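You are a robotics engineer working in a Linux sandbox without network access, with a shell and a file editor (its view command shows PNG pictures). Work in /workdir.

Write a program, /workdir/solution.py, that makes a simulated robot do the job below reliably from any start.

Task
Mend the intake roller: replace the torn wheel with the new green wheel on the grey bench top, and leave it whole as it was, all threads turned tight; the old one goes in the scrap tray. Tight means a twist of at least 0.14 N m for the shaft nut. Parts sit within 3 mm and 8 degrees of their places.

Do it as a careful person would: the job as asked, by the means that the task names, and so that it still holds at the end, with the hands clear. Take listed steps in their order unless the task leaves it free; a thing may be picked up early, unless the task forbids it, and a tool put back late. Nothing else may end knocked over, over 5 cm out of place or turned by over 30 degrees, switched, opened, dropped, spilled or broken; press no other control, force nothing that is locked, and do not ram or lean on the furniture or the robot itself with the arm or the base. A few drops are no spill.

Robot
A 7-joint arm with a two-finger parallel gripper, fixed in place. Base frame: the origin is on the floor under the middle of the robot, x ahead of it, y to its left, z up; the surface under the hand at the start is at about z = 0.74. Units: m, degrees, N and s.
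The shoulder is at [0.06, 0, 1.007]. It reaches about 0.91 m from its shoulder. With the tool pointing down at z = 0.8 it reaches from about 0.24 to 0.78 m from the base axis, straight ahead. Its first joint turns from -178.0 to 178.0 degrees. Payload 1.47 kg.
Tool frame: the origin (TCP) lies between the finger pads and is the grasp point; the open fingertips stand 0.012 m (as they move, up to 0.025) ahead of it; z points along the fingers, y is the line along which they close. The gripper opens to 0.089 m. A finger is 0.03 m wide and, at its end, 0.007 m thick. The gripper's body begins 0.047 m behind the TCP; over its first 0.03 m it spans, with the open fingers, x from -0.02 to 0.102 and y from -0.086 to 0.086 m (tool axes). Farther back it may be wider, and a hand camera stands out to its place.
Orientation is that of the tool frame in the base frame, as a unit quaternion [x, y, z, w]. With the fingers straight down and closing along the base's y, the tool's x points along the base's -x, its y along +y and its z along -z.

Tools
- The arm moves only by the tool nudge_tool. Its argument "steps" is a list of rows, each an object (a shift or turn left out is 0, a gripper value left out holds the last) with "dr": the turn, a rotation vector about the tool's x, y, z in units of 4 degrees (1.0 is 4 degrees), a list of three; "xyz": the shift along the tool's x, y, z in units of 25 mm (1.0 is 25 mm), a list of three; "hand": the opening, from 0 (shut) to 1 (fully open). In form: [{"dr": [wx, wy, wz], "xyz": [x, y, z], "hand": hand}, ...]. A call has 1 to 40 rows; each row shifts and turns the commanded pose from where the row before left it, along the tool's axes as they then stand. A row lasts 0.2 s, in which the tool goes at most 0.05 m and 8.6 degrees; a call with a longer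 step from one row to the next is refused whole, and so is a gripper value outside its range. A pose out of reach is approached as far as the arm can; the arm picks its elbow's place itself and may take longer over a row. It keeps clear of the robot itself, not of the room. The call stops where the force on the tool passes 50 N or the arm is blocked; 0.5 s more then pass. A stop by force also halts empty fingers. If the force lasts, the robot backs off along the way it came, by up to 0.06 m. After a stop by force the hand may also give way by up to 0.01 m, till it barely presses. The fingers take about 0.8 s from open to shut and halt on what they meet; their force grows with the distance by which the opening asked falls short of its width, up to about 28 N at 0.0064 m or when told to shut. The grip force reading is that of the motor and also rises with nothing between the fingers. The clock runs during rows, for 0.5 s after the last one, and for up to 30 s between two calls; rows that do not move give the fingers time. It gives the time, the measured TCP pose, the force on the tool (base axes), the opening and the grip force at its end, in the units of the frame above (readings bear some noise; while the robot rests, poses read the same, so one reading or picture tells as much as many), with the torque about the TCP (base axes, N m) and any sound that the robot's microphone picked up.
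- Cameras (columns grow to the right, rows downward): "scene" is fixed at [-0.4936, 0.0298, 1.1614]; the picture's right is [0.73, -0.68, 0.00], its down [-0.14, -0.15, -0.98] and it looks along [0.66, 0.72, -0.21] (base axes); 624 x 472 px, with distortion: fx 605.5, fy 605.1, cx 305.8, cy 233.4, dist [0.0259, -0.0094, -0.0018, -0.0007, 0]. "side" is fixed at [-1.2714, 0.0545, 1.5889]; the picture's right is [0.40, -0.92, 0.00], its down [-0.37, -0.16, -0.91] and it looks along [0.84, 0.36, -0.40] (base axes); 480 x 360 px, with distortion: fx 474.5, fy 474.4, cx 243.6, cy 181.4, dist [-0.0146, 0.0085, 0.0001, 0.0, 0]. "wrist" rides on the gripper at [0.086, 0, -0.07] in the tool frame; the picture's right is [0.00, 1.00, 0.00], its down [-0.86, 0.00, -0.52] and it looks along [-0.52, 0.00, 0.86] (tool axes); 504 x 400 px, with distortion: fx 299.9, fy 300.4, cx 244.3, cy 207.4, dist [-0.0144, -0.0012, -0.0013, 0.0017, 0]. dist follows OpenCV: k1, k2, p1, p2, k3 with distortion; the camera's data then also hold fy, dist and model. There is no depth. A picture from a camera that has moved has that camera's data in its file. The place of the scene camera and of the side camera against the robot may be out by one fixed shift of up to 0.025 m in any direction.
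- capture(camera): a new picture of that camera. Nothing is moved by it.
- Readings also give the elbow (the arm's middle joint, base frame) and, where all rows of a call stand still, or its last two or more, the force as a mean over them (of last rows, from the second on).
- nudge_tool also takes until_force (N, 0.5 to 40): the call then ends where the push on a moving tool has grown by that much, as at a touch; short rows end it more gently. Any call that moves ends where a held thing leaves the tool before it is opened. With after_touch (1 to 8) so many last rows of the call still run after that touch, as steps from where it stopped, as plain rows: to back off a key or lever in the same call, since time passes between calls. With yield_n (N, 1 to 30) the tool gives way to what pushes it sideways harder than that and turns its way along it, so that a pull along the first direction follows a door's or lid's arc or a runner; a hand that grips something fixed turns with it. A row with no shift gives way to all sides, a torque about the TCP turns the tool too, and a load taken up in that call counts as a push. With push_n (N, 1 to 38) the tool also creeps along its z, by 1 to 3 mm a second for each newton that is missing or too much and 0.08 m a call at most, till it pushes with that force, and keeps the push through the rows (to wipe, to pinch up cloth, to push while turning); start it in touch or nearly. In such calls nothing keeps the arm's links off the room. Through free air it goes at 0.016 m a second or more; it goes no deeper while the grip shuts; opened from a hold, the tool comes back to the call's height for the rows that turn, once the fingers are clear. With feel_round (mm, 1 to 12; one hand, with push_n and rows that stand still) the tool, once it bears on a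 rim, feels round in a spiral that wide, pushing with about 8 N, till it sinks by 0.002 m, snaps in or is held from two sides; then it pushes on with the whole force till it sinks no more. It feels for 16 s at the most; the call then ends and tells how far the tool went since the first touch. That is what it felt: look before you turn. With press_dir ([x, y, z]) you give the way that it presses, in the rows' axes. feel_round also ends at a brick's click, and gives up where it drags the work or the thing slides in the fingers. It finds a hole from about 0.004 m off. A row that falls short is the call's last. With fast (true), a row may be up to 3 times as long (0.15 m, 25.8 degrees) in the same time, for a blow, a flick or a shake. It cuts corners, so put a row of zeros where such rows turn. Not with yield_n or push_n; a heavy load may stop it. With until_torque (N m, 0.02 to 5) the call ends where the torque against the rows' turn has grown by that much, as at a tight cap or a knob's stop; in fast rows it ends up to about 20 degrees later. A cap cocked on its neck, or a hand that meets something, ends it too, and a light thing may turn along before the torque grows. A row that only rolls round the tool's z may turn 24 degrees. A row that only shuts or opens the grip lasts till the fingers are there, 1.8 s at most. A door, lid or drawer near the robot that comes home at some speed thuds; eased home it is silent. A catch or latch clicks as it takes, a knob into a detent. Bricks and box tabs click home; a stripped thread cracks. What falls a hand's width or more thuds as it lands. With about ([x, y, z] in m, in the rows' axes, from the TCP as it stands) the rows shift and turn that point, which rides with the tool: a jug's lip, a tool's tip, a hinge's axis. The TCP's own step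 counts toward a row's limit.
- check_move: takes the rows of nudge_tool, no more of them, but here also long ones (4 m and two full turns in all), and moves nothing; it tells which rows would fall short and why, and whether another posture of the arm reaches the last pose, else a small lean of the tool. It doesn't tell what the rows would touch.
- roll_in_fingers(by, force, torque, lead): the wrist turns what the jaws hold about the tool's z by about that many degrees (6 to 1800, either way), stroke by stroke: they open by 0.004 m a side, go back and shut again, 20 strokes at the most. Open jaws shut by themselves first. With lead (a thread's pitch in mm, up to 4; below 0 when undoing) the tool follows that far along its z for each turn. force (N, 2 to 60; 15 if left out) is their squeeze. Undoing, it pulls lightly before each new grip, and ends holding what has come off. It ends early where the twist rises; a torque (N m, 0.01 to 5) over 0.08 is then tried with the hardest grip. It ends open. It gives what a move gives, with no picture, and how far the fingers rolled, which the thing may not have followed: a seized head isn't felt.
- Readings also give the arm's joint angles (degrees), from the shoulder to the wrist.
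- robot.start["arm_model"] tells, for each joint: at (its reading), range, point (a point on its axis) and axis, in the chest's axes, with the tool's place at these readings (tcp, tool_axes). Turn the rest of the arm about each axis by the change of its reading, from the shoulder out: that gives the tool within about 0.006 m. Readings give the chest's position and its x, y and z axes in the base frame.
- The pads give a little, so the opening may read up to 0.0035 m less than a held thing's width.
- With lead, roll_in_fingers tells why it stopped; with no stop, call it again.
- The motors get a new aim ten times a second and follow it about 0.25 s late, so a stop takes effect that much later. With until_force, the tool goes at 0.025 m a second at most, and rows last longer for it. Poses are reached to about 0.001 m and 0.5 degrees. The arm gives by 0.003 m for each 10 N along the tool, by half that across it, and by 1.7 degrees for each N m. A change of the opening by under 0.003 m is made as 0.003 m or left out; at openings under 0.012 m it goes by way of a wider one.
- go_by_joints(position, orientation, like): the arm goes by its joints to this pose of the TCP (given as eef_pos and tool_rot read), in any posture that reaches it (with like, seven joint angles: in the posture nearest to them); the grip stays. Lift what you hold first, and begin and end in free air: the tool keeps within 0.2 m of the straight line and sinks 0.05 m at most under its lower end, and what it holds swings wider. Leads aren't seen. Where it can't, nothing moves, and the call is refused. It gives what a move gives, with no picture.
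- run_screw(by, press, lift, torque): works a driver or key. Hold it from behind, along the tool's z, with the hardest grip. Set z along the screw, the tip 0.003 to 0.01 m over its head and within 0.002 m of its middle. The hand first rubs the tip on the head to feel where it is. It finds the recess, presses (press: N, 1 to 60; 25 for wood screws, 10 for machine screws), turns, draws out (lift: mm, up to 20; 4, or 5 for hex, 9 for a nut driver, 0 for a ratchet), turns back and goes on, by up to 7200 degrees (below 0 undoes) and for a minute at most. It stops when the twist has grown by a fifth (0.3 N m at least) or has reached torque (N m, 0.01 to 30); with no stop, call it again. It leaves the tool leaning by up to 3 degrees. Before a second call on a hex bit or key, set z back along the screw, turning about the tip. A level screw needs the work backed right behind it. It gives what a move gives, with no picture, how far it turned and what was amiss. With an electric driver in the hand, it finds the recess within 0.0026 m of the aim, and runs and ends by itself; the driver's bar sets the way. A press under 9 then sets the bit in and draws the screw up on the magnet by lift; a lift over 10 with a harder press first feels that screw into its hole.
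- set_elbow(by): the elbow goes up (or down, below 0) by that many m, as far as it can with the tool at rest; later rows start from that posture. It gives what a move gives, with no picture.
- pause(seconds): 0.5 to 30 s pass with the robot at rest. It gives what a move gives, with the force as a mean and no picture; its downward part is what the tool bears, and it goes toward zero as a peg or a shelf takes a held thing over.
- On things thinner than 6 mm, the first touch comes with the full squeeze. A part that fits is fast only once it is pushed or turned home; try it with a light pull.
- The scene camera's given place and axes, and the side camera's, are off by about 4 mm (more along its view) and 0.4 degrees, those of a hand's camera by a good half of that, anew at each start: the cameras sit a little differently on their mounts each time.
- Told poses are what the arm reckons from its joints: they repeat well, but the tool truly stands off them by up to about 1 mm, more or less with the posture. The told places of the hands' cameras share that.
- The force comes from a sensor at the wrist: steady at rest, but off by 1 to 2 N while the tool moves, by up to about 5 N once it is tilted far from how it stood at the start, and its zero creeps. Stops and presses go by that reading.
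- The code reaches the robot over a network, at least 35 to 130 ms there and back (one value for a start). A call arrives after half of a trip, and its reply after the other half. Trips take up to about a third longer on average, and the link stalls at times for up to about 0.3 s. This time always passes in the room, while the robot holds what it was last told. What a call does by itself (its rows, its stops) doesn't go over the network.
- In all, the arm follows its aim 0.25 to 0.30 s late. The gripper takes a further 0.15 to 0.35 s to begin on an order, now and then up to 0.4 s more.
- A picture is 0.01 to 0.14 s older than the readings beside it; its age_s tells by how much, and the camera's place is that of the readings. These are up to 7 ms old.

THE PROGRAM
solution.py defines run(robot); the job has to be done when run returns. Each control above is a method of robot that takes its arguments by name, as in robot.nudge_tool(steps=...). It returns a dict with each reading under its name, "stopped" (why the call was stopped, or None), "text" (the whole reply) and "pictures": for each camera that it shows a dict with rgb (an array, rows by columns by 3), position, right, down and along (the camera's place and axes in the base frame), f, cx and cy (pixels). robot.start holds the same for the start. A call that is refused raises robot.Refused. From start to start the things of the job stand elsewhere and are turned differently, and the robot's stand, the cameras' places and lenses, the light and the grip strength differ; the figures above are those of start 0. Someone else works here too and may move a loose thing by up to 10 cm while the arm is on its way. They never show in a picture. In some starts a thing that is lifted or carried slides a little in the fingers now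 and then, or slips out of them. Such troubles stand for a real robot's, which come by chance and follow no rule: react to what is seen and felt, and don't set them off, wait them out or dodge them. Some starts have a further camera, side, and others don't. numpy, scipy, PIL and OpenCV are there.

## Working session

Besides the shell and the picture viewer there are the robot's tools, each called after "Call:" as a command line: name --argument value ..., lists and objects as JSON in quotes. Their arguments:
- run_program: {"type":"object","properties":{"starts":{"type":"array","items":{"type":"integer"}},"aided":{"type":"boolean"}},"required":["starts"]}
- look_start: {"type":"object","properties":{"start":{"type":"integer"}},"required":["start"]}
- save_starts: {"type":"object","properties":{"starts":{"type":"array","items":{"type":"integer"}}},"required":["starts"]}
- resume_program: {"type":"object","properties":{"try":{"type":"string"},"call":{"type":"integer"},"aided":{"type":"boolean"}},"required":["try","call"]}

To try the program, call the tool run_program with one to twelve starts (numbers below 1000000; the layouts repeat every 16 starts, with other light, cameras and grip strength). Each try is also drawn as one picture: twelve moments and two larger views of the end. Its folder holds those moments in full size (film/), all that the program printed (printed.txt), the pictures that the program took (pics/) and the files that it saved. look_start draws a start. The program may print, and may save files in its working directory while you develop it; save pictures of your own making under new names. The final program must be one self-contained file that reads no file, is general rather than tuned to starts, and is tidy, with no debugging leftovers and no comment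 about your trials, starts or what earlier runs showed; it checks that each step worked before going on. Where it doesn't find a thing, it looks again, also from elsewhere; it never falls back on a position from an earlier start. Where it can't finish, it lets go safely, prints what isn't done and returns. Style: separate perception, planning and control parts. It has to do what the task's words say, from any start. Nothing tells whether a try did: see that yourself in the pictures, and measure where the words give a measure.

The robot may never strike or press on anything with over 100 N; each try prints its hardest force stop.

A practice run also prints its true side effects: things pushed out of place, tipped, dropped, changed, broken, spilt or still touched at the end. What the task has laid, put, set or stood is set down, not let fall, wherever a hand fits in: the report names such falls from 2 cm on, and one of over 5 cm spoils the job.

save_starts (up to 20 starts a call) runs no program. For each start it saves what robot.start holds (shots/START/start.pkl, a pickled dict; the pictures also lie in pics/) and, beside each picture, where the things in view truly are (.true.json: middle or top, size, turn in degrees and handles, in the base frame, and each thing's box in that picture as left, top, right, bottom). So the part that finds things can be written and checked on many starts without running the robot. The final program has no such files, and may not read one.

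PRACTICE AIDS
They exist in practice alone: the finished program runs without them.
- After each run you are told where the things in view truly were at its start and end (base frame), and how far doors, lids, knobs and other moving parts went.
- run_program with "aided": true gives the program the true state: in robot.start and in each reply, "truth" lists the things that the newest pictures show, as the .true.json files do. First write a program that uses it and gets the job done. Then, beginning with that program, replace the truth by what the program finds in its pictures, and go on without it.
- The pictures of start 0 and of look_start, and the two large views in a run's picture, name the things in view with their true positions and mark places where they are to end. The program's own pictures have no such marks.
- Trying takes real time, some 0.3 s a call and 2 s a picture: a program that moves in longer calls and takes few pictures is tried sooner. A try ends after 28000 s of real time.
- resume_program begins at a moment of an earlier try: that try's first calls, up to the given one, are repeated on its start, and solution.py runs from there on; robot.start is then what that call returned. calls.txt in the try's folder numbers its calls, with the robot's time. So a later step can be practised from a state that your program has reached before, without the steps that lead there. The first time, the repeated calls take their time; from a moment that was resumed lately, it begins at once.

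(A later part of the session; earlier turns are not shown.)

```bash
cd /workdir && cat src/e_arm.py src/f_scout.py
```

```text
# ======================================================================
# Control
# ======================================================================

class Setback(Exception):
    """A step did not go as it should; it can be tried again."""


class Arm:
    """Moves the tool to poses in the base frame and works the gripper."""
    SHIFT_UNIT, TURN_UNIT, MOST_ROWS = 0.025, 4.0, 40
    SQUEEZE = 0.012     # asked of the fingers beyond a part's width: their full force

    def __init__(self, robot):
        self.robot = robot
        self.readings = robot.start
        self.aim = self.pose
        self.safe_level = NOMINAL_BENCH + TRAVEL
        self.load = None    # the width of the held part

    @property
    def pose(self):
        return Pose(np.array(self.readings["eef_pos"]), Rotation.from_quat(self.readings["tool_rot"]).as_matrix())

    @property
    def opening(self):
        return self.readings["opening"]

    @property
    def twist(self):
        """The torque against turning clockwise, as seen from above."""
        return self.readings["ft_torque"][2]

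    def _row(self, shift, rotation):
        return {"xyz": (shift / self.SHIFT_UNIT).tolist(), "dr": (rotation / self.TURN_UNIT).tolist()}

    def _rows(self, goals, stride, sweep):
        rows = []
        for start, goal in zip([self.aim, *goals], goals):
            shift, rotation = goal.p - start.p, turn_of(start.R.T @ goal.R)
            count = 1 + int(max(np.linalg.norm(shift) / stride, np.linalg.norm(rotation) / sweep))
            rows += [self._row(shift @ start.R @ turn(rotation * k / count) / count, rotation / count)
                     for k in range(count)]
        return rows

    def _send(self, rows, goal, **limits):
        """Run rows that lead to the goal; tells whether one of the limits ended them early."""
        for first in range(0, len(rows), self.MOST_ROWS):
            self.readings = self.robot.nudge_tool(steps=rows[first:first + self.MOST_ROWS], **limits)
            if self.readings["stopped"]:
                break
        reason = self.readings["stopped"]
        if reason:
            self.rest()
        self.aim = self.pose if reason else goal
        self._check_load()
        if reason and not (limits and "asked" in reason):
            raise Setback(f"the arm {reason}")
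        return bool(reason)

    def _check_load(self):
        if self.load is not None and self.opening < self.load - 0.75 * self.SQUEEZE:
            self.load = None
            raise Setback("the part has left the fingers")

    def rest(self, seconds=0.5):
        self.readings = self.robot.pause(seconds=seconds)

    def _legs(self, goal):
        """The way to a pose: straight up to the safe level, across, and straight down."""
        start, end = (pose.at_height(max(pose.p[2], self.safe_level)) for pose in (self.aim, goal))
        if span(start.p, end.p) < 0.004 and np.linalg.norm(turn_of(start.R.T @ end.R)) < 4:
            return [[goal]]
        return ([[start]] * int(start.p[2] > self.aim.p[2] + 0.003) + [arc(start, end)]
                + [[goal]] * int(end.p[2] > goal.p[2]))

    def reaches(self, goal):
        goals = list(itertools.chain(*self._legs(goal)))
        return "would fall short" not in self.robot.check_move(steps=self._rows(goals, 0.1, 45))

    def unfold(self, goal):
        """Go to a pose in free air, into the posture with the elbow up and the wrist unwound."""
        self.readings = self.robot.go_by_joints(position=goal.p.tolist(),
                                                orientation=Rotation.from_matrix(goal.R).as_quat().tolist(),
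                                                like=[float(bearing(goal.p)), 0, 0, 110, 0, 45, 0])
        self.aim = self.pose if self.readings["stopped"] else goal

    def move(self, *goals, stride=0.03):
        self._send(self._rows(goals, stride, 7), goals[-1])

    def travel(self, goal):
        for leg in self._legs(goal):
            self.move(*leg)

    def feel(self, goal, force, stride=0.004):
        """Move gently toward the goal; tells whether something pushed back by that force."""
        return self._send(self._rows([goal], stride, 2), goal, until_force=force)

    def settle(self, goal, point=np.zeros(3), within=0.0005):
        """Take out what the arm falls short of a pose, for a point given in the tool frame."""
        for _ in range(4):
            error = goal.outward(point) - self.pose.outward(point)
            if np.linalg.norm(error * [1, 1, 0.5]) < within:
                break
            self.aim = goal.shifted(-0.8 * error)
            self.move(goal)

    def roll(self, angle, pitch=0.0, sweep=20, **limits):
        """Turn about the tool's z, following a thread of that pitch; tells whether a limit ended it."""
        count = 1 + int(abs(angle) / sweep)
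        shift = UP * pitch * angle / 360
        return self._send([self._row(shift / count, UP * angle / count)] * count,
                          self.aim @ Pose(shift, turn(UP * angle)), **limits)

    def open(self, opening):
        self.load = None
        self._send([{"hand": min(opening / FULL_OPENING, 1.0)}], self.aim)

    def grip(self, width):
        """Close on a part of that width; tells whether it is between the pads."""
        self.open(width - self.SQUEEZE)
        if self.opening > width + 0.002 or self.readings["finger_force"] < 10:
            self.rest()
        self.load = width if abs(self.opening - width) < 0.004 else None
        return self.load is not None


class Scout:
    """Takes the wrist camera to where it can see, and keeps track of the things of the job."""

    def __init__(self, arm):
        self.arm = arm
        self.mount = arm.pose.inverse() @ told_camera(arm.robot.start["pictures"]["wrist"])
        self.base = self.map = self.torn = None
        self.things = {}        # name: the body as last known
        self.missing = set()    # names of those that are no longer there
        self.held = self.in_hand = None

    @property
    def bench(self):
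        return self.base.p[2]

    def bodies(self, without=None):
        """The roller's frame and the things whose places are known."""
        self.follow_hand()
        return [Body(shape, self.base) for shape in (PLATE, BOSS, SHAFT, STUD)] + [
            body for name, body in self.things.items() if name != without and name not in self.missing]

    def obstacles(self, without):
        return np.concatenate([obstacle_points(self.bodies(without), self.bench), self.map.clutter(self.bodies())])

    def on_shaft(self, name):
        return span(self.things[name].middle, self.base.p) < 0.005

    def attach(self, name, body):
        self.held, self.in_hand = name, self.arm.pose.inverse() @ body.pose
        self.follow_hand()

    def follow_hand(self):
        """Bring the held part's place up to date; it is missing once it has left the fingers."""
        if self.held:
            self.things[self.held] = Body(self.things[self.held].shape, self.arm.pose @ self.in_hand)
            if self.arm.load is None:
                self.missing.add(self.held)
                self.held = None

    def look(self):
        self.arm.rest()
        picture = Picture(self.arm.robot.capture(camera="wrist")["pictures"]["wrist"])
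        return View(picture, self.arm.pose @ self.mount, self.arm.pose, self.arm.opening)

    def survey(self, place, height=TRAVEL, short=0.1):
        """Look down on a place and enter what is seen in the map."""
        self.arm.travel(viewpoint(place, self.bench + height, short))
        view = self.look()
        self.map.update(view, self.bodies())
        return view

    def spot(self):
        """A view from above that shows the roller, and the roller's rough pose."""
        sightings = (spot_roller(View(Picture(data), told_camera(data)), NOMINAL_BENCH)
                     for data in self.arm.robot.start["pictures"].values())
        sweep = (SHOULDER + 0.62 * heading(azimuth) for azimuth in range(90, -121, -30))
        for place in itertools.chain((base.p for base in sightings if base), sweep):
            self.arm.unfold(viewpoint(place, NOMINAL_BENCH + OVERVIEW, 0.1))
            view = self.look()
            base = spot_roller(view, NOMINAL_BENCH)
            if base:
                return view, base
        raise Setback("it is not in sight")

    def measure_roller(self):
        """Find the roller, measure it and the camera's mount from several sides, and see which wheel is torn."""
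        overview, base = self.spot()
        base, self.mount = fit_roller_and_mount([overview], base, self.mount, (4, 3, 2))
        self.arm.travel(viewpoint(base.p, NOMINAL_BENCH + TRAVEL, 0.0))
        views = [self.look()]
        base, self.mount = fit_roller_and_mount([overview, *views], base, self.mount, (8, 5, 3, 2))
        for aside in (90, 0, -90):
            self.arm.travel(Pose(at_height(base.p, self.arm.safe_level), tool_axes(bearing(base.p) + aside, 0)))
            views.append(self.look())
        base, self.mount = fit_roller_and_mount(views, base, self.mount, (12, 8, 5, 3, 2, 1.5))
        views, bodies = [view.remounted(self.mount) for view in views], roller_bodies(base)
        if min(support(view, body, bodies) for view in views for body in (bodies[0], bodies[-1])) < 0.3:
            self.arm.travel(overview.tool)
            raise Setback("its pictures do not agree")
        self.torn = min((index for index, shape in enumerate(STACK) if shape is WHEEL),
                        key=lambda index: greenness(views, base, index))
        self.things = {name: stack_body(base, index, TORN_WHEEL if index == self.torn else None)
                       for index, name in enumerate(NAMES)}
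        self.base, self.map = base, BenchMap(base.p)
        self.arm.safe_level = self.bench + TRAVEL

    def take_stock(self):
        """Map the bench round the roller, and find the scrap tray and the new wheel."""
        views = [self.survey(self.base.p + aside * heading(bearing(self.base.p) + 90), OVERVIEW, 0.12)
                 for aside in (0.15, -0.2)]
        for name, shape in (("tray", TRAY), ("new wheel", WHEEL)):
            self.search(name, shape, self.base.p, views[::-1])
        self.map.note_fixtures(self.bodies())

    def find(self, name):
        """Look where a thing was last, and search for it if it is not there."""
        last = self.things[name]
        if name not in self.missing and self.on_shaft(name):
            return last
        view = self.survey(last.middle)
        if name in self.missing or not self.confirm(name, last, view):
            self.search(name, last.shape, last.middle, [view])
        return self.things[name]

    def confirm(self, name, body, view, doubt=0.008):
        """Tell whether a view shows the thing at about that pose, and note what it shows."""
        found, score = locate_resting(view, turned_ways(body), doubt, self.bodies(name))
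        if score < 0.3:
            self.missing.add(name)
            return False
        self.things[name] = found
        self.missing.discard(name)
        return True

    def search(self, name, shape, around, views):
        """Go through these views and then ever more round a place, till a closer look bears out a find."""
        self.missing.add(name)
        doubted = []
        for view in itertools.chain(views, (self.survey(*stop) for stop in search_route(around))):
            finds = find_loose(view, shape, self.map, self.bodies())
            for body, _ in sorted(finds, key=lambda find: span(find[0].middle, around) - find[1]):
                if sum(span(body.middle, place) < 0.01 for place in doubted) < 2:
                    closer = self.survey(body.middle)
                    if self.confirm(name, body, closer, max(0.008, 0.5 * shape.radius)):
                        return
                    doubted.append(body.middle)
        raise Setback(f"the {name} is not in sight")
```

```bash
cd /workdir && cat src/g_job.py dev/wrap.py dev/mk.sh dev/state.py dev/x.py dev/ed.py dev/L.sh dev/f.py dev/t.py
```

```text
# ======================================================================
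# The job
# ======================================================================

class Mender:
    """The steps of the repair. Each can be begun anew from whatever state a setback has left."""
    STROKE = 250.0      # of the wrist on the nut, between two grips
    TIGHT = 0.22        # N m; the task asks for 0.14 at least

    def __init__(self, robot):
        self.arm = Arm(robot)
        self.scout = Scout(self.arm)

    def steps(self):
        """The steps in their order, each as (description, action)."""
        yield "find the roller", self.scout.measure_roller
        yield "find the scrap tray and the new wheel", self.scout.take_stock
        torn = self.scout.torn
        for name in reversed(NAMES[torn + 1:]):
            yield f"take off the {name}", partial(self.remove, name)
        yield "lay the torn wheel in the scrap tray", partial(self.scrap, NAMES[torn])
        for index, name in enumerate(["new wheel", *NAMES[torn + 1:-1]], torn):
            yield f"put on the {name}", partial(self.fit, name, index)
        yield "screw the nut on tight", self.fasten
        yield "check the roller", self.check_roller

    def holds(self, name):
        self.scout.follow_hand()
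        return self.scout.held == name

    def choose(self, options, name, gap):
        """The best of some (pose, cost) options for the open hand round a part, or None."""
        opening = self.scout.things[name].shape.width + 2 * gap
        poses = ranked_poses(options, opening, self.scout.obstacles(name), self.scout.bench)
        return next(filter(self.arm.reaches, poses[:25]), None)

    def lower(self, goal, force=5.0, stride=0.004):
        """Feel straight down to a pose; tells whether it was reached. One stop alone may be the sensor's noise."""
        return any(not self.arm.feel(goal, force, stride) or self.arm.pose.p[2] < goal.p[2] + 0.002 for _ in range(2))

    def land(self, goal, slack=0.005):
        """Lower the held part till it bears on something; tells whether that was at the goal's height."""
        if not self.lower(goal.shifted(UP * slack)):
            return False
        touched = self.arm.feel(goal.shifted(-UP * slack), 3.5, 0.0012)
        if touched and self.arm.pose.p[2] > goal.p[2] + 0.001:
            touched = self.arm.feel(goal.shifted(-UP * slack), 3.5, 0.0012)
        return touched

    def close_on(self, name, grasp):
        """Go down round a part with the open hand and grip it."""
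        body = self.scout.things[name]
        if self.lower(grasp.shifted(UP * 0.001)):
            self.arm.settle(grasp, within=0.0007)
            if self.arm.grip(body.shape.width):
                aside = self.arm.pose.inward(body.middle)[1]
                return self.scout.attach(name, body.moved(-aside * self.arm.pose.R[:, 1]))
        self.scout.missing.add(name)
        self.arm.open(body.shape.width + 2 * SIDE_GAP)
        raise Setback(f"the fingers did not close on the {name}")

    def release(self, name, body):
        """Let go of a part that now rests as this body, and draw the hand up."""
        self.scout.held = None
        self.scout.things[name] = body
        self.arm.open(body.shape.width + 2 * FREE_GAP)
        self.arm.move(self.arm.aim.shifted(UP * HOVER), stride=0.01)

    def inspect(self, view):
        """Measure how the held part sits in the fingers; tells whether the view showed it clearly."""
        self.scout.follow_hand()
        if not self.scout.held:
            raise Setback("the part has left the fingers")
        body, score = locate_held(view, self.scout.things[self.scout.held])
        if score > 0.3:
            self.scout.attach(self.scout.held, body)
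        return score > 0.3

    def take(self, name):
        """Get hold of a part that has just been found."""
        if not self.scout.on_shaft(name):
            self.pick_up(name)
        elif name == "nut":
            self.unscrew()
        else:
            self.draw_off(name)

    def pick_up(self, name):
        body = self.scout.things[name]
        grasp = self.choose(grasp_options(body, 0 if body.shape is NUT else WORK_TILT), name, SIDE_GAP)
        if grasp is None:
            raise Setback(f"the hand cannot get at the {name}")
        self.arm.open(body.shape.width + 2 * SIDE_GAP)
        self.arm.travel(grasp.shifted(UP * HOVER))
        if not self.scout.confirm(name, body, self.scout.look()):
            raise Setback(f"the {name} is no longer where it was")
        grasp = grasp.shifted(self.scout.things[name].middle - body.middle)
        self.arm.settle(grasp.shifted(UP * HOVER), within=0.003)
        self.close_on(name, grasp)
        self.arm.move(self.arm.aim.shifted(UP * HOVER), stride=0.01)

    def draw_off(self, name):
        body = self.scout.things[name]
        grasp = grasp_pose(body, bearing(body.pose.p), WORK_TILT)
        self.arm.open(body.shape.width + 2 * SIDE_GAP)
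        self.arm.travel(grasp.at_height(self.arm.safe_level))
        self.close_on(name, grasp)
        clear = self.arm.aim.shifted(UP * (self.scout.bench + STUD_TOP + 0.004 - body.pose.p[2]))
        if all(self.arm.feel(clear, 12, 0.005) for _ in range(3)):
            self.land(grasp)
            self.release(name, body)
            raise Setback(f"the {name} binds on the shaft")

    def nut_grasp(self, height, aside):
        """The hand upright round the nut, whose foot is at that height above the bench."""
        base = self.scout.base
        return grasp_pose(Body(NUT, base.shifted(UP * height)), bearing(base.p) + aside, 0, TIP_GAP + 0.001)

    def regrip_nut(self, height, aside):
        """Open, roll the wrist back to that side, and grip the nut anew."""
        grasp = self.nut_grasp(height, aside)
        self.scout.held = None
        self.scout.things["nut"] = Body(NUT, self.scout.base.shifted(UP * height))
        self.arm.open(NUT.width + 0.01)
        self.arm.roll(hand_angles(self.arm.aim)[0] - aside)
        self.close_on("nut", grasp)

    def nut_is_caught(self):
        """Tell by a light pull whether the held nut is on its thread."""
        goal = self.arm.aim.shifted(UP * 0.005)
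        return self.arm.feel(goal, 4, 0.0012) and self.arm.pose.p[2] < goal.p[2] - 0.002

    def unscrew(self):
        height = self.scout.things["nut"].pose.p[2] - self.scout.bench
        grasp = self.nut_grasp(height, -self.STROKE / 2)
        self.arm.open(NUT.width + 2 * SIDE_GAP)
        self.arm.travel(grasp.at_height(self.arm.safe_level))
        self.close_on("nut", grasp)
        while height < STUD_TOP + 0.001:
            self.arm.roll(-self.STROKE, THREAD_PITCH)
            height += THREAD_PITCH * self.STROKE / 360
            if height > STUD_TOP - 0.004 and not self.nut_is_caught():
                return
            self.regrip_nut(height, -self.STROKE / 2)
        self.arm.open(NUT.width + 2 * SIDE_GAP)
        raise Setback("the nut has not come off its thread")

    def set_down(self, name, places):
        """Set the held part upright on the first of these places that the hand can get at."""
        shape = self.scout.things[name].shape
        for place in places:
            pose = self.choose([(carrying_pose(self.scout.in_hand, place, bearing(place) + aside), 0)
                                for aside in range(-130, 131, 10)], name, FREE_GAP)
            if pose:
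                break
        else:
            raise Setback(f"there is no room for the {name}")
        self.arm.travel(pose.shifted(UP * HOVER))
        self.inspect(self.scout.look())
        pose = carrying_pose(self.scout.in_hand, place, azimuth_of(pose.R[:, 1]) + 90)
        self.arm.move(pose.shifted(UP * HOVER))
        if not self.land(pose):
            raise Setback(f"the {name} did not come to rest where it should")
        self.release(name, Body(shape, pose @ self.scout.in_hand))
        if not self.scout.confirm(name, self.scout.things[name], self.scout.look()):
            raise Setback(f"the {name} is not seen where it was set down")

    def park(self, name):
        def places():
            return parking_places(self.scout.things[name].shape, self.scout.map, self.scout.base,
                                  self.scout.bodies(name))

        self.scout.survey((places() or [self.scout.base.p])[0])
        self.set_down(name, places())

    def remove(self, name):
        if not self.holds(name):
            self.scout.find(name)
            if not self.scout.on_shaft(name):
                return
            self.take(name)
        self.park(name)

    def scrap(self, name):
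        if not self.holds(name):
            if lies_in(self.scout.find(name), self.scout.things["tray"]):
                return
            self.take(name)
        self.set_down(name, [self.scout.find("tray").pose.p + UP * TRAY_FLOOR])

    def bring_to_shaft(self, name, index):
        """Look at the held part and the roller together; gives the roller's pose as seen there."""
        view = self.scout.survey(self.scout.base.p, short=0.08)
        clear = self.inspect(view)
        seated = threading_pose(self.scout.in_hand, self.scout.base, SEATS[index] + 0.003)
        opening = self.scout.things[name].shape.width
        if not clear or clearance(seated, opening, self.scout.obstacles(name)) < 0.001 or not self.arm.reaches(seated):
            self.park(name)
            raise Setback(f"the {name} needs a new grip")
        return refit_roller(view, self.scout.base, STACK[:index], self.scout.things[name])

    def fit(self, name, index):
        if not self.holds(name):
            self.scout.find(name)
            if self.scout.on_shaft(name) and self.scout.things[name].pose.p[2] < self.scout.bench + SEATS[index] + 0.002:
                return
            self.take(name)
        base = self.bring_to_shaft(name, index)
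        pose_at = partial(threading_pose, self.scout.in_hand, base)
        self.arm.travel(pose_at(STUD_TOP + 0.01))
        self.arm.settle(pose_at(STUD_TOP + 0.01), self.scout.in_hand.p, 0.001)
        if not self.lower(pose_at(HEX_TOP + 0.003)) or not self.enter_hexagon(pose_at):
            self.arm.feel(self.arm.aim.at_height(pose_at(STUD_TOP + 0.01).p[2]), 15, 0.005)
            raise Setback(f"the {name} does not go over the shaft")
        self.lower(pose_at(SEATS[index] + 0.005), 10, 0.005)
        if not self.land(pose_at(SEATS[index])):
            self.arm.feel(self.arm.aim.at_height(pose_at(STUD_TOP + 0.01).p[2]), 15, 0.005)
            raise Setback(f"the {name} did not reach its seat")
        self.release(name, stack_body(self.scout.base, index))

    def enter_hexagon(self, pose_at):
        """Get the held part's bore from the stud onto the hexagon, trying a little to each side if it catches."""
        for shift, twist in ((0 * X, 0), (0 * X, 0), (X, 2), (-X, -2), (Y, -2), (-Y, 2)):
            above, inside = (pose_at(HEX_TOP + depth).turned(turn(UP * twist), self.scout.base.p).shifted(0.0008 * shift)
                             for depth in (0.002, -0.0075))
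            self.arm.move(above)
            self.arm.settle(above, self.scout.in_hand.p)
            if self.lower(inside, 7, 0.0012):
                return True
        return False

    def start_nut(self):
        """Set the held nut on the stud and give it its first turns; gives its height then."""
        view = self.scout.survey(self.scout.base.p, short=0.08)
        if not self.inspect(view) or angle_between(self.scout.in_hand.axis, -UP) > 8:
            self.park("nut")
            raise Setback("the nut needs a new grip")
        base = self.scout.base
        above = carrying_pose(self.scout.in_hand, base.p + UP * (STUD_TOP + 0.004), bearing(base.p) + self.STROKE / 2)
        self.arm.travel(above.shifted(UP * 0.01))
        self.lower(above)
        self.arm.settle(above, self.scout.in_hand.p)
        if not self.arm.feel(above.shifted(-UP * 0.012), 3.5, 0.001):
            raise Setback("the nut did not meet the stud")
        start = self.arm.aim
        self.arm.move(*[start.turned(turn(-UP * angle), base.p).shifted(-UP * THREAD_PITCH * angle / 360)
                        for angle in np.linspace(0, self.STROKE, 11)[1:]])
        height = self.arm.pose.outward(self.scout.in_hand.p)[2] - self.scout.bench
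        if not self.nut_is_caught():
            raise Setback("the nut has not caught its thread")
        return height

    def fasten(self):
        if not self.holds("nut"):
            self.scout.find("nut")
            if not self.scout.on_shaft("nut"):
                self.take("nut")
        height = self.start_nut() if self.holds("nut") else self.scout.things["nut"].pose.p[2] - self.scout.bench
        for _ in range(14):
            self.regrip_nut(height, self.STROKE / 2)
            if self.arm.roll(self.STROKE, THREAD_PITCH, until_torque=0.1) and self.tighten(height):
                return self.release("nut", stack_body(self.scout.base, len(STACK) - 1))
            height = max(height - THREAD_PITCH * self.STROKE / 360, SEATS[-1])
        self.arm.open(NUT.width + 2 * SIDE_GAP)
        raise Setback("the nut does not come tight")

    def tighten(self, height):
        """Turn the nut on by small steps; tells whether it came tight."""
        self.regrip_nut(height, 30)
        twists = []
        while len(twists) < 35 and sum(twist >= self.TIGHT for twist in twists) < 3:
            self.arm.roll(2, sweep=2)
            twists.append(self.arm.twist)
        return len(twists) < 35

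    def check_roller(self):
        view = self.scout.survey(self.scout.base.p, TRAVEL + 0.03, 0.13)


def run(robot):
    mender = Mender(robot)
    for description, action in mender.steps():
        for _ in range(6):
            try:
                action()
                break
            except (Setback, robot.Refused) as setback:
                print(f"Trying to {description}: {setback}.")
        else:
            print(f"Not done: {description}, and all that follows it.")
            return
    print("The roller is mended.")


# ---- dev wrapper ----
import pickle, builtins, traceback, time as _time
np.set_printoptions(precision=1, suppress=True, linewidth=220)
_LOG = open("log.txt", "w", buffering=1)
_S = {"n": 0, "t": 0, "v": 0, "truth": None}
def _log(*a): _LOG.write(" ".join(map(str, a)) + "\n")
def print(*a):
    _log("!!", *a); builtins.print(f"[{_S['n']} t{_S['t']:.0f} v{_S['v']}]", *a)
_SHAPES = {v: k for k, v in globals().items() if isinstance(v, Prism)}
def _b(b): return None if b is None else f"{_SHAPES[b.shape]} mid {b.middle*1000} yaw {b.pose.yaw:.1f} tilt {angle_between(b.pose.axis, UP):.1f}"
def _pk(b): return (_SHAPES[b.shape], b.pose.p, b.pose.R)
class _Robot:
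    def __init__(s, r): s._r = r; s.start = r.start; s.Refused = r.Refused
    def __getattr__(s, name):
        def call(**kw):
            r = getattr(s._r, name)(**kw); _S["n"] += 1
            if "eef_pos" in r:
                _S["t"] = r["t"]
                P = Pose(np.array(r["eef_pos"]), Rotation.from_quat(r["tool_rot"]).as_matrix())
< truncated 37 characters >v in r.items() if k not in ("stopped", "text", "t", "eef_pos", "tool_rot", "force", "mean force", "ft_torque", "opening", "finger_force", "joint angles", "elbow", "chest position", "chest axes", "pictures", "truth") and "joints allow" not in k and "stopped in" not in k}
                _log(f"   #{_S['n']} t{r['t']} {name[:5]} n{len(kw.get('steps', []))}", *[f"{k[6:7]}{v}" for k, v in kw.items() if k.startswith("until")], P.p * 1000, np.array(hand_angles(P)), "F", r["force"], "Tz", r["ft_torque"][2], "op", round(r["opening"] * 1000, 1), r["finger_force"], (r["stopped"] or "").replace("the force on the tool changed by as much as was asked", "TOUCH").split(";")[0][11:100], extra or "")
            elif name == "check_move" and "would fall short" in r: _log("   check", r["would fall short"][:150])
            if name == "capture": _S["last"] = r
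            return r
        return call
def _trace(cls, names):
    for n in names:
        def make(f, n):
            def g(self, *a, **k):
                _log(">", n, *[x for x in a if isinstance(x, (str, int))]); r = f(self, *a, **k)
                if isinstance(r, (bool, np.bool_)): _log("<", n, r)
                return r
            return g
        if hasattr(cls, n): setattr(cls, n, make(getattr(cls, n), n))
_trace(Mender, [n for n in vars(Mender) if callable(getattr(Mender, n)) and n not in ("__init__", "steps", "holds", "lower", "nut_grasp", "choose")])
_trace(Scout, ["find", "search", "confirm", "measure_roller", "take_stock"])
_look = Scout.look
def _look2(self):
    v = _look(self); _S["v"] += 1; r = _S["last"]
    d = {"pictures": r["pictures"], "state": {k: x for k, x in self.arm.readings.items() if k not in ("pictures", "truth")}, "truth": r.get("truth"), "mount": (self.mount.p, self.mount.R),
         "base": self.base and (self.base.p, self.base.R), "things": {n: _pk(b) for n, b in self.things.items()}, "missing": set(self.missing), "held": self.held, "in_hand": self.in_hand and (self.in_hand.p, self.in_hand.R),
         "map": self.map and tuple(np.packbits(x) for x in (self.map.bare, self.map.taken, self.map.fixtures))}
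    pickle.dump(d, open(f"v{_S['v']}.pkl", "wb")); _log(f"  VIEW v{_S['v']}")
    return v
Scout.look = _look2
def _truth(b):
    T = _S["last"].get("truth")
    if not T or b is None: return ""
    t = min(T, key=lambda t: np.linalg.norm(np.array(t.get("centre", t.get("top"))) - b.middle))
    return f"TRUE {t['name']} d {(b.middle - t.get('centre', t.get('top'))) * 1000} dyaw {wrap(b.pose.yaw - t['yaw'], 60):.1f} tilt {t.get('tilt')}"
def _spy(f):
    def g(view, *a, **k):
        r = f(view, *a, **k)
        if f.__name__ == "locate_held" and r[0] is not None: _log("  held", _b(r[0]), f"s{r[1]:.2f} slid", (r[0].middle - a[0].middle) @ view.tool.R * 1000, turn_of(r[0].pose.R @ a[0].pose.R.T) @ view.tool.R, _truth(r[0]))
        elif f.__name__ == "refit_roller": _log("  refit", (r.p - a[0].p) * 1000)
        else: _log("  rest", _b(r[0]), f"s{r[1]:.2f}", _truth(r[0]))
        return r
    return g
locate_held, locate_resting, refit_roller = map(_spy, (locate_held, locate_resting, refit_roller))
_run = run
def run(robot):
    try: _run(_Robot(robot))
    except Exception: print(traceback.format_exc()[-900:])
cd /workdir; cat src/*.py > solution.py; [ "$1" = clean ] || cat dev/wrap.py >> solution.py; [ -n "$2" ] && cat $2 >> solution.py; (cd /tmp && python -c "exec(open('/workdir/solution.py').read())") && wc -l solution.py
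# state.py run view -> python text that restores the scout
import sys,pickle,base64,zlib
d=pickle.load(open(f'/workdir/runs/{sys.argv[1]}/v{sys.argv[2]}.pkl','rb')); d={k:d[k] for k in ('mount','base','things','missing','held','in_hand','map')}
print('import base64,zlib\n_D=pickle.loads(zlib.decompress(base64.b64decode(%r)))'%base64.b64encode(zlib.compress(pickle.dumps(d))))
print('''
def _restore(robot):
    robot.start=dict(robot.start); robot.start["pictures"]=robot.capture(camera="wrist")["pictures"]
    M=Mender(robot); S=M.scout; d=_D
    S.mount=Pose(*d['mount']); S.base=Pose(*d['base']); S.things={k:Body(globals()[s],Pose(p,R)) for k,(s,p,R) in d['things'].items()}
    S.missing=d['missing']; S.held=d['held']; S.in_hand=d['in_hand'] and Pose(*d['in_hand']); S.torn=3; S.shaft=S.base
    S.map=BenchMap(S.base.p); S.map.bare,S.map.taken,S.map.fixtures=(np.unpackbits(x)[:len(S.map.places)]>0 for x in d['map'])
    M.arm.safe_level=S.bench+TRAVEL
    if S.held: M.arm.load=S.things[S.held].shape.width
    return M
''')
import base64,zlib
_D=pickle.loads(zlib.decompress(base64.b64decode(b'eJztmwtwFdUZx3ezIQsWWFtGZaqwsaCj1iK1UqkETzBCEUKEIBXrIITkYsLkZUhEW2Av1YAZMlCHK0VewdZntYIWtGNv3QjWZy1oEQNVuT4K5SXXMh0uJdzt3n2e53fB1DI6OTMyd/PbPf/vPPY73znfGs194Ng0ySnzY5e09qipa6ptjLWeW9tUU3/3kOnldQ2RITVN1Y1VZQ0NZXfHWntPb4iU19XOaWxoKm+MLY+19nDujLWqtRXuLctj46XmWJE8M7Y4Vhq7ZLw8XmmOVfZo7VHReHd9JPNIzqzhsZb7XKq0ygWxkpKScZZdnH/GS42xmS1F/S+7dOWi7X02o37D3/nT0efGmM/vjuz77sPPmDEbV+ZWqhmVyl6BxnhlUazymy1FY6/75JEblg+fav7t/ivO2VF+0Hzv3Sd+cmBJwjz7yvyVJ60j6LyXpyhvHJlkvjm3/axVF08yzx8yaEFu2zB07bq8mw/Z963dfWj2u+UHUUZnUaw1d2bZnEiMI9jsyPWfcmtZztuvdqDySx94bczvPzInlDyV2+vJfSibmUPn7Tp/z6a9KEceGR3futeUvOJdI59LYEn6ZuY1VlbV3j4nlhnEvPqm6uqIPSZ5E6cUF4++5TSsL5rbM/bm+n+61l+82B7vmXWNjXU1+XMrI5Fqe7RvHjt6dPFpVLg8d33Oh4P2YxVW182NNOTPqS8rjzTYJk6eOKpodOlp1JiYtfGn53XgNdZUVVRUR3wTz7rpxtKS6dnsnHHXP97q2LYFTZ/fNn/1yb3m0uimiUXbsg/b6OSfn7u/7Qjq/bMnep6IbUXrivq8XXxgXbyne20ij982+NixVx95ID6pYkBs4z1r4kPTG4a+eGxVPJ2Z4vYszOhkbG+qrw97o7JQbLCyYuus1Jq30MHC2ce//cpu84MyM/rv32Y3+IoV719e9sP96B698uXXNn1izosfPfyo/mj8F+41uszjpbNXt+jT1sWf6HfvD4ZPeiz++Ig/Tl7+aXnBcdLgXo119V5PV14ttrZ5344XLnqnA32neOGmjoffM6cPvuNE+Sm8FRv2XHp4Ru7HaNSha+4Y3HDAfHPgHyZseH59/Fr3Gj3r8U2Dx0wdUbyu4MFF1bOWyM3xi/q//+rZfX5dgL8VtrV55XXV1WWZaVZ0Y3HxKGiaLdlclbj89Q/RvpEdbeNm/t1M57dMmXoKFg8ce7B+0y8TaHHrufM/n3HQHNcmvX90wG8Kmt1rdIHH2z4f2Tau6qn4Mye3dry98aH4j4/1ydkYfZaeEEptk+1+l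ZIpNwG27hrSMfVnA7ehLVtev7ft+oQ57sSLIztOYS70v/4bTYf3HzYX/mrbOckXdprbm1dPeTpnVHyee43O8Xj+o6U7a0eMKChdWlJ42/KxBeaylhW3btw9grI1t9FZEnJvKh0F+ZhBb7RE9hzYgsYMW9tWa+0131i95Zp7n85u7daTO/vesvYDs3z+om8Nu+1Q4Am9a/Nlj4t8o0XN3NrI3FOYudUVLfG/TNqFLrxh2ZoFD+41CzZv2Dv5FObBff0eKpyYd9Bc0j7mP9Kgj8z7+nbc+emL98S9a7TY43/d0HvXTj1W8NiV8/fP+2xNwairJk8+/90F1DxoalVrqubMsV16bJndw5WR6opY5fpWtap2emVZbQXQ29LMw08emDHPlLYnUn0mS2jlgFXPlA5oy2p/2rz6rO9F9pu9fndj1eOf7UArVlZt/NfsBLp57VVLR9/Qge581lx+zerDqPBHHw+7ZOjt5tIJNf3G139oXvjzHaush15DF25+qW7N3IOmtx4pNWX1rJUTpl1gX/VtzWn6Ph4BzONFANdNuwAfTdmyouJ1ULOshJgalpUUU1uxE6QWTNshXUDYAIUNUNgChR0qFHaoUNjRFXa1BQoboLAFCrtU1GIDFPaeTYFUIOxRQYt9mgApX9inaZDyhS1QOKDcrg4o16xTpHDNWWgBSA0ONXx6nDfGlgUpY5QzxhjlTC6cssI4ZYVxygrjlBUmKCNs4JQRJigjTFBGWAeFNYLSwipBaWGFoIwwSWlh0mhaGIHCZJNo4YzRaVkknDE6XRioU8LOY4mgU2hhh4ZVc4xOhqZTwrpDgx6lhDOSqbDPKGHV/ZPOF1ZcqgqEveoMvrDheiudL4xc6o805dd0zxS/6iht9An/LqfjaKNTfsMti/ZNsmdJ0CamSX7DOS1GriUBJVusuzQYRbLFmluZYIxVrxUWV1imKSnsXVt8YcPtAYMvjNy7EV9Yc+9GfGHVvVvnC3vjEFKLejYtEV4CF9bda4ziwsi9xnwILpxpaJr0MNSz9sO4h8GENbcynGLCbpVRnGLC7p9TMkZxYfcPC+3/TnCEjeCRkxzhsA/THGGsl4JqaLPIEgrLHIoJGyzFhBHnYa5ZHGGVQ0NhnlmYMIdiwjyzQmEdFOaZFQrz+hIT9v9yAqOhsOH9JYXZFwr7ZqWwbguFA1+GW8D0VgrvGKbFKbxjmBanJK6w7FOusNemlMQXRj41QhoKaz61f+wJWoB1tb3UppwfPsUWiYwVeqfzY5tfdRQXltS08+MIV9iu1flxjG2xrReVM3Up1lGLJxyVnCZaxy2ecLuEkpKgxbr92zEaG4hQWLVbq1skxcc4bdu7nZy/YVcbVlQjFnJKOKFn6sIpLpzWMwsMrktPrhT53hADkekfAXWrjOI1Y33pzoB2AfX8qYB6wrqAuk+1CShhLUPZtxynHNeEUY7zwSkrjFPW+eCUFcYp6xMJyphFUMZVE5TpD4IywiQNhDt1DtUDqnBoINwpcSgW0iIORQHNtI7eN2sBVThUDajkUSURUjmkyKUGHp0YAdUcqhERqB7QjIcLwlFS2HVszlaDM/Vcx5ZmGm0E1G8dTvWAKhyqBboyhyoB9VtHdFdIdQ5FAVU5VAuozKFqQD1hgsp+i3xhgvqBYGA/SbHuM1jqCLcHVVMTxBFOBjfS0yc0mh5Bn4bCNDVCYSSgrrAmoJ2+WVzqCisi6gp/LqAJ53fS4LbIm+VJnf+s+9ekTFNvxjjCSWkBRb0Zk3DpQIp6M6bTpXkUxacq56THE47yKSbMoZgw7/QqFObRsMU86gkn+TQIx6R6Dg27eiiPYi0WCyf4NBTmFnyMv6Bwko89Z5UW2GUF3cUrCKQa2CZfmE+zHDEjbFYLhQVmKdis/gLCSVA4EweKhRMqMMZWuwxQFM00WkQ1ZxKIqOJMAhGVnNkHUP+EQ1B0kGogVUAqg1QyQKqAVAapdBdIe4K0u3wZhZsSdVOUr9DpR8lxmECeUAepJqSK5LgPAdUz/4g8muwd9PGp5jhvTUAN71SUS1XP8fMp8jwZ4lHZ93Maz93pPlV4z4YLDidFpIUelPNNlBY+q0UZqobPKu0MVTDfnICskvJZaoj9uuSuKWKqg1QFqUJROUpcURTfCknBiXmgRC4uiKC9NdKt6QQdSE0CjaAGFUCoOJXpyEWmj0DpE3NChvLjBvUsaRaiT3Upo6P4rYzRxK3UQq1YxAVltEwIsUaTNtJGkzZSZumkFVRfakRNtLBC6lDeh5xKzJ6FoPQ0pIo4rPGEE2KqgR9tKHB4IQ4CPWGAauCXJgrYJIljNLZ/QqzRshmIaZxVQA+q4/lqbOPGaZIWWopYo7EoSmPHAXtVFbZJCjZybJPwsWEXCQWbyewigXsFhRkHGQuyZ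bZJ+I7FSErkAp6Lb5X0lHQtQVU8ulc7qRVIITYdaYmSJmJ/tJDqTQOn2kuM48LmqnKUmgKIcGX0nNcJV4YoXZJqVGdqBKXXYxXvSkmihlgh9ytDC0lM0p7U7EGEr8rhJLdDKnEOcbDqUJTEiKBagqQa0X10LE/tV9jDR9xQWlghKC0sGThlNhEqocW8L5nzlVyRsFNyhMKZIguFnRJUCDlMbsyFFa0dogrgxyVmclGF9y1RWHqDtLuICnPwRhQ1AVJwwFRwHqnQ0mrTdpDi8yifoZ3YUsvSjK/zPQt91OZ+FOG//2ez1Bb233B6o+5mA4y0VJi5YuajkRG2g1NHkul1PSNsr838aex8YGKvzQqXOg5Lte9o52LDyVQkeXsWyfvuxRC9l46wnhBQR1gWUUdYXHQw9FLB4EoGI0JbGNiAd1U40QVhqD+6KAy9iqKDAbdoXegPBRwIGTwJoTefVEGYMLVrlZxBDP6mMCL4IYvCiOD7aYVpnYzFLJyAF4s7FLZ1Rhg7KGzrsI0dZ/Ogh4EWp1uxcIhzSKSEUSlnI4YlsmSLFQ4jPCqq8o32hPGYGzc6GejyErWdAaU9fngYo+AROdYk11Qy5saMTgaUl7ZKBZQWDmJpNzFCCev+Ey7lhKWuWRan6tBUxKk6THkGn8/QTcI+YKTaZAS9xRMOjPaE2wmqpX3qCpNjrCYNjyocs5So7ovx+sOucY9LXeG+JFWsxdHQQIs6kpMtLyZ100h01LoguM2hVIcE8aAjTO9qgrVbdylVdWifQ4VpE4eKnJgBUh2kCkglmCKQaiC1u3qZmMqZT7Lg/xdFTHWQqiDlORdSGDpUBxdeWQeXIaCvslIVpDJIJZgiMLjWQAqnp8T7LOewcLiIOnGgMD2lg5rcFEFQjCwnaQmQdun4LyqmOiisdiX0yRoaA2apYNUy3GIjW4uBNp2xNK/alUQuTM/EW+YU/C3rTj9+NdOPuoC6z6osxdOPLMXTj1HIKl4xLGg3hUCqg/T00o9kodOPVIEpAqmeJXVDDWwUv1CpZ8kzDJmm4vSjxHzsYZCUml+IokD6kTkiU8mbVSD9SB+RUelH5rsZg6JA+pFZnHSaJoi6yJq604+0MED/5+lHXJhNP+LCUOwi8NWhMEQ56UesCLdpnjCYPsiy0INGcxcJTDgKUE76ES/Cs1WnwFGzCu4QsiVqohDNkqhJgFXDaRw4UdMXpPwT7qBEycsc8jIffBb+sC4HpLz1uFv4aybcXf7/5cylH2HaDlLI/8FHQnTkyVBA+EyeOCRAYXjj/yVmAc+Y8Ncx/RjtgvDXMf0YDSpK0BTf5shg+lFmRPD9NBs74gk6GUw/ck6XjfCNkNlOR+FmRAbTj5z5jaUfOd2KpR85O/7u9CPbpDOWfnTq604/OqU7/Sig3elHVrg7/Yib1Z1+DGh3+pEU7k4/4uUrkn5cHGsa8l9Eldfm')))

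def _restore(robot):
    robot.start=dict(robot.start); robot.start["pictures"]=robot.capture(camera="wrist")["pictures"]
    M=Mender(robot); S=M.scout; d=_D
    S.mount=Pose(*d['mount']); S.base=Pose(*d['base']); S.things={k:Body(globals()[s],Pose(p,R)) for k,(s,p,R) in d['things'].items()}
    S.missing=d['missing']; S.held=d['held']; S.in_hand=d['in_hand'] and Pose(*d['in_hand']); S.torn=3; S.shaft=S.base
    S.map=BenchMap(S.base.p); S.map.bare,S.map.taken,S.map.fixtures=(np.unpackbits(x)[:len(S.map.places)]>0 for x in d['map'])
    M.arm.safe_level=S.bench+TRAVEL
    if S.held: M.arm.load=S.things[S.held].shape.width
    return M

def _run(robot):
    M=_restore(robot); A,S=M.arm,M.scout
    base=S.base.shifted(np.array([-0.0002,0.0007,0]))
    def raw(rows,**k):
        A.readings=robot.nudge_tool(steps=rows,**k); _log('   TEXT',A.readings['stopped'],'|',A.readings['text'].split(']]')[-1].replace('\n',' ')[:300]); A.aim=A.pose
        _log('   part',(A.pose.outward(S.in_hand.p)-base.p)*1000)
    for k,(off,tw,mode) in enumerate([((0,0),0,'round'),((1.5,0),0,'round'),((0,-1.5),2,'round'),((0,0),5,'round'),((0,-1.2),0,'yield'),((0,1.2),3,'wiggle'),((1.2,0),-3,'wiggle')]):
        _log('=====',off,tw,mode)
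        def at(h): return threading_pose(S.in_hand,base,h).turned(turn(UP*tw),base.p).shifted(at_height(off,0)/1000)
        A.move(at(STUD_TOP+0.01)); M.lower(at(HEX_TOP+0.002)); A.settle(at(HEX_TOP+0.002),S.in_hand.p)
        down=(-UP@A.aim.R).tolist()
        try:
            if mode=='round': raw([{}]*2,push_n=8,feel_round=2,press_dir=down)
            if mode=='yield': raw(A._rows([at(SEATS[3]+0.004)],0.002,2),yield_n=2,until_force=15)
            if mode=='wiggle':
                w=np.array(down)*1.5/4; rows=[{'dr':(w*s).tolist()} for s in [1]*3+[-1]*6+[1]*6+[-1]*3]
                raw(rows,push_n=6,press_dir=down,about=S.in_hand.p.tolist(),yield_n=2)
        except robot.Refused as e: _log('REFUSED',e)
        A.rest()
        A.feel(A.aim.at_height(at(STUD_TOP+0.01).p[2]),25,0.005)
        A.travel(viewpoint(base.p,A.safe_level,0.08)); M.inspect(S.look())
def sub(p,a,b):
    p='/workdir/src/'+p; s=open(p).read(); assert s.count(a)==1,(p,a,s.count(a)); open(p,'w').write(s.replace(a,b))
def cut(p,a,b,new):
    p='/workdir/src/'+p; s=open(p).read(); i=s.index(a); j=s.index(b,i) if b else len(s); open(p,'w').write(s[:i]+new+s[j:])
# L.sh run from to
awk -v a=$2 -v b=$3 '{ if (match($0,/^   #[0-9]+/)) n=substr($1,2)+0; if (n>=a && n<=b) print }' /workdir/runs/$1/log.txt | sed 's/^   //; s/nudge //; s/{.stopped in.*//; s/  */ /g; s/, / /g' | cut -c1-${4:-170}
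exec(open('/workdir/dev/t.py').read())
# usage: f.py cols scale draw run:n,n,n ...
ims=[]
for a in sys.argv[4:]:
    r,ns=a.split(':'); r=os.path.basename(sorted(glob.glob(f'/workdir/runs/*{r}'))[-1])
    ims+=[full(r,int(n),float(sys.argv[2]),int(sys.argv[3])) for n in ns.split(',')]
mont(ims,'/workdir/dev/z.png',int(sys.argv[1]))
import pickle,glob,sys,time,os
exec(''.join(open(f).read() for f in sorted(glob.glob('/workdir/src/*.py'))))
from PIL import Image, ImageDraw
sys.path.insert(0,'/workdir/dev'); from mont import mont
np.set_printoptions(precision=2,suppress=True,linewidth=200)
M0=Pose(np.array([0.0856,0,-0.0692]),Rotation.from_matrix(np.column_stack([[0,1,0],[-0.856,0,-0.517],[-0.517,0,0.856]])).as_matrix())
def raw(run,n): return pickle.load(open(f'/workdir/runs/{run}/{n}.pkl','rb'))
def lv(run,n,mode='tool',mount=M0):
    d=raw(run,n); p=d['pictures']['wrist']; s=d['state']
    tool=Pose(np.array(s['eef_pos']),Rotation.from_quat(s['tool_rot']).as_matrix())
    tc=told_camera(p)@M0.inverse()
    if mode=='cam': tool=tc
    if mode=='mix': tool=Pose(tool.p,tc.R)
    return View(Picture(p),tool@mount,tool,s['opening']),d.get('truth')
def draw(view,bodies,half=60,k=4,centre=None,text='',gamma=0.7):
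    c=view.project(bodies[-1].middle) if centre is None else centre
    x0,y0=int(c[0]-half),int(c[1]-half)
    im=Image.fromarray((255*(view.picture.rgb/255)**gamma).astype(np.uint8)).crop((x0,y0,x0+2*half,y0+2*half)).resize((int(2*half*k),int(2*half*k)),Image.BICUBIC); D=ImageDraw.Draw(im)
    for b in bodies:
        for u,v in view.project(b.edges(b.visible_edges(view,bodies))[0]):
            u,v=(u-x0+.5)*k,(v-y0+.5)*k; D.rectangle([u-1,v-1,u,v],fill=(255,0,255))
    D.text((3,3),text,fill=(255,255,0))
    return im
class FakeArm: load=1
def sv(run,n):
    """(view, scout) as they stood at a saved look"""
    d=raw(run,f'v{n}'); v,_=lv(run,f'v{n}',mount=Pose(*d['mount'])); S=Scout.__new__(Scout); S.arm=FakeArm(); S.arm.pose=v.tool
    S.mount=Pose(*d['mount']); S.base=d['base'] and Pose(*d['base']); S.things={k:Body(globals()[s],Pose(p,R)) for k,(s,p,R) in d['things'].items()}
    S.missing=d['missing']; S.held=d['held']; S.in_hand=d['in_hand'] and Pose(*d['in_hand']); S.truth=d['truth']
    if d['map']:
        S.map=BenchMap(S.base.p); S.map.bare,S.map.taken,S.map.fixtures=(np.unpackbits(x)[:len(S.map.places)]>0 for x in d['map'])
    return v,S
def full(run,n,k=1,bodies=True):
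    v,S=sv(run,n); im=draw(v,S.bodies() if bodies and S.base else [],252,k,(252,252),f'{run} v{n}'); return im.crop((0,0,im.width,int(400*k)))
```

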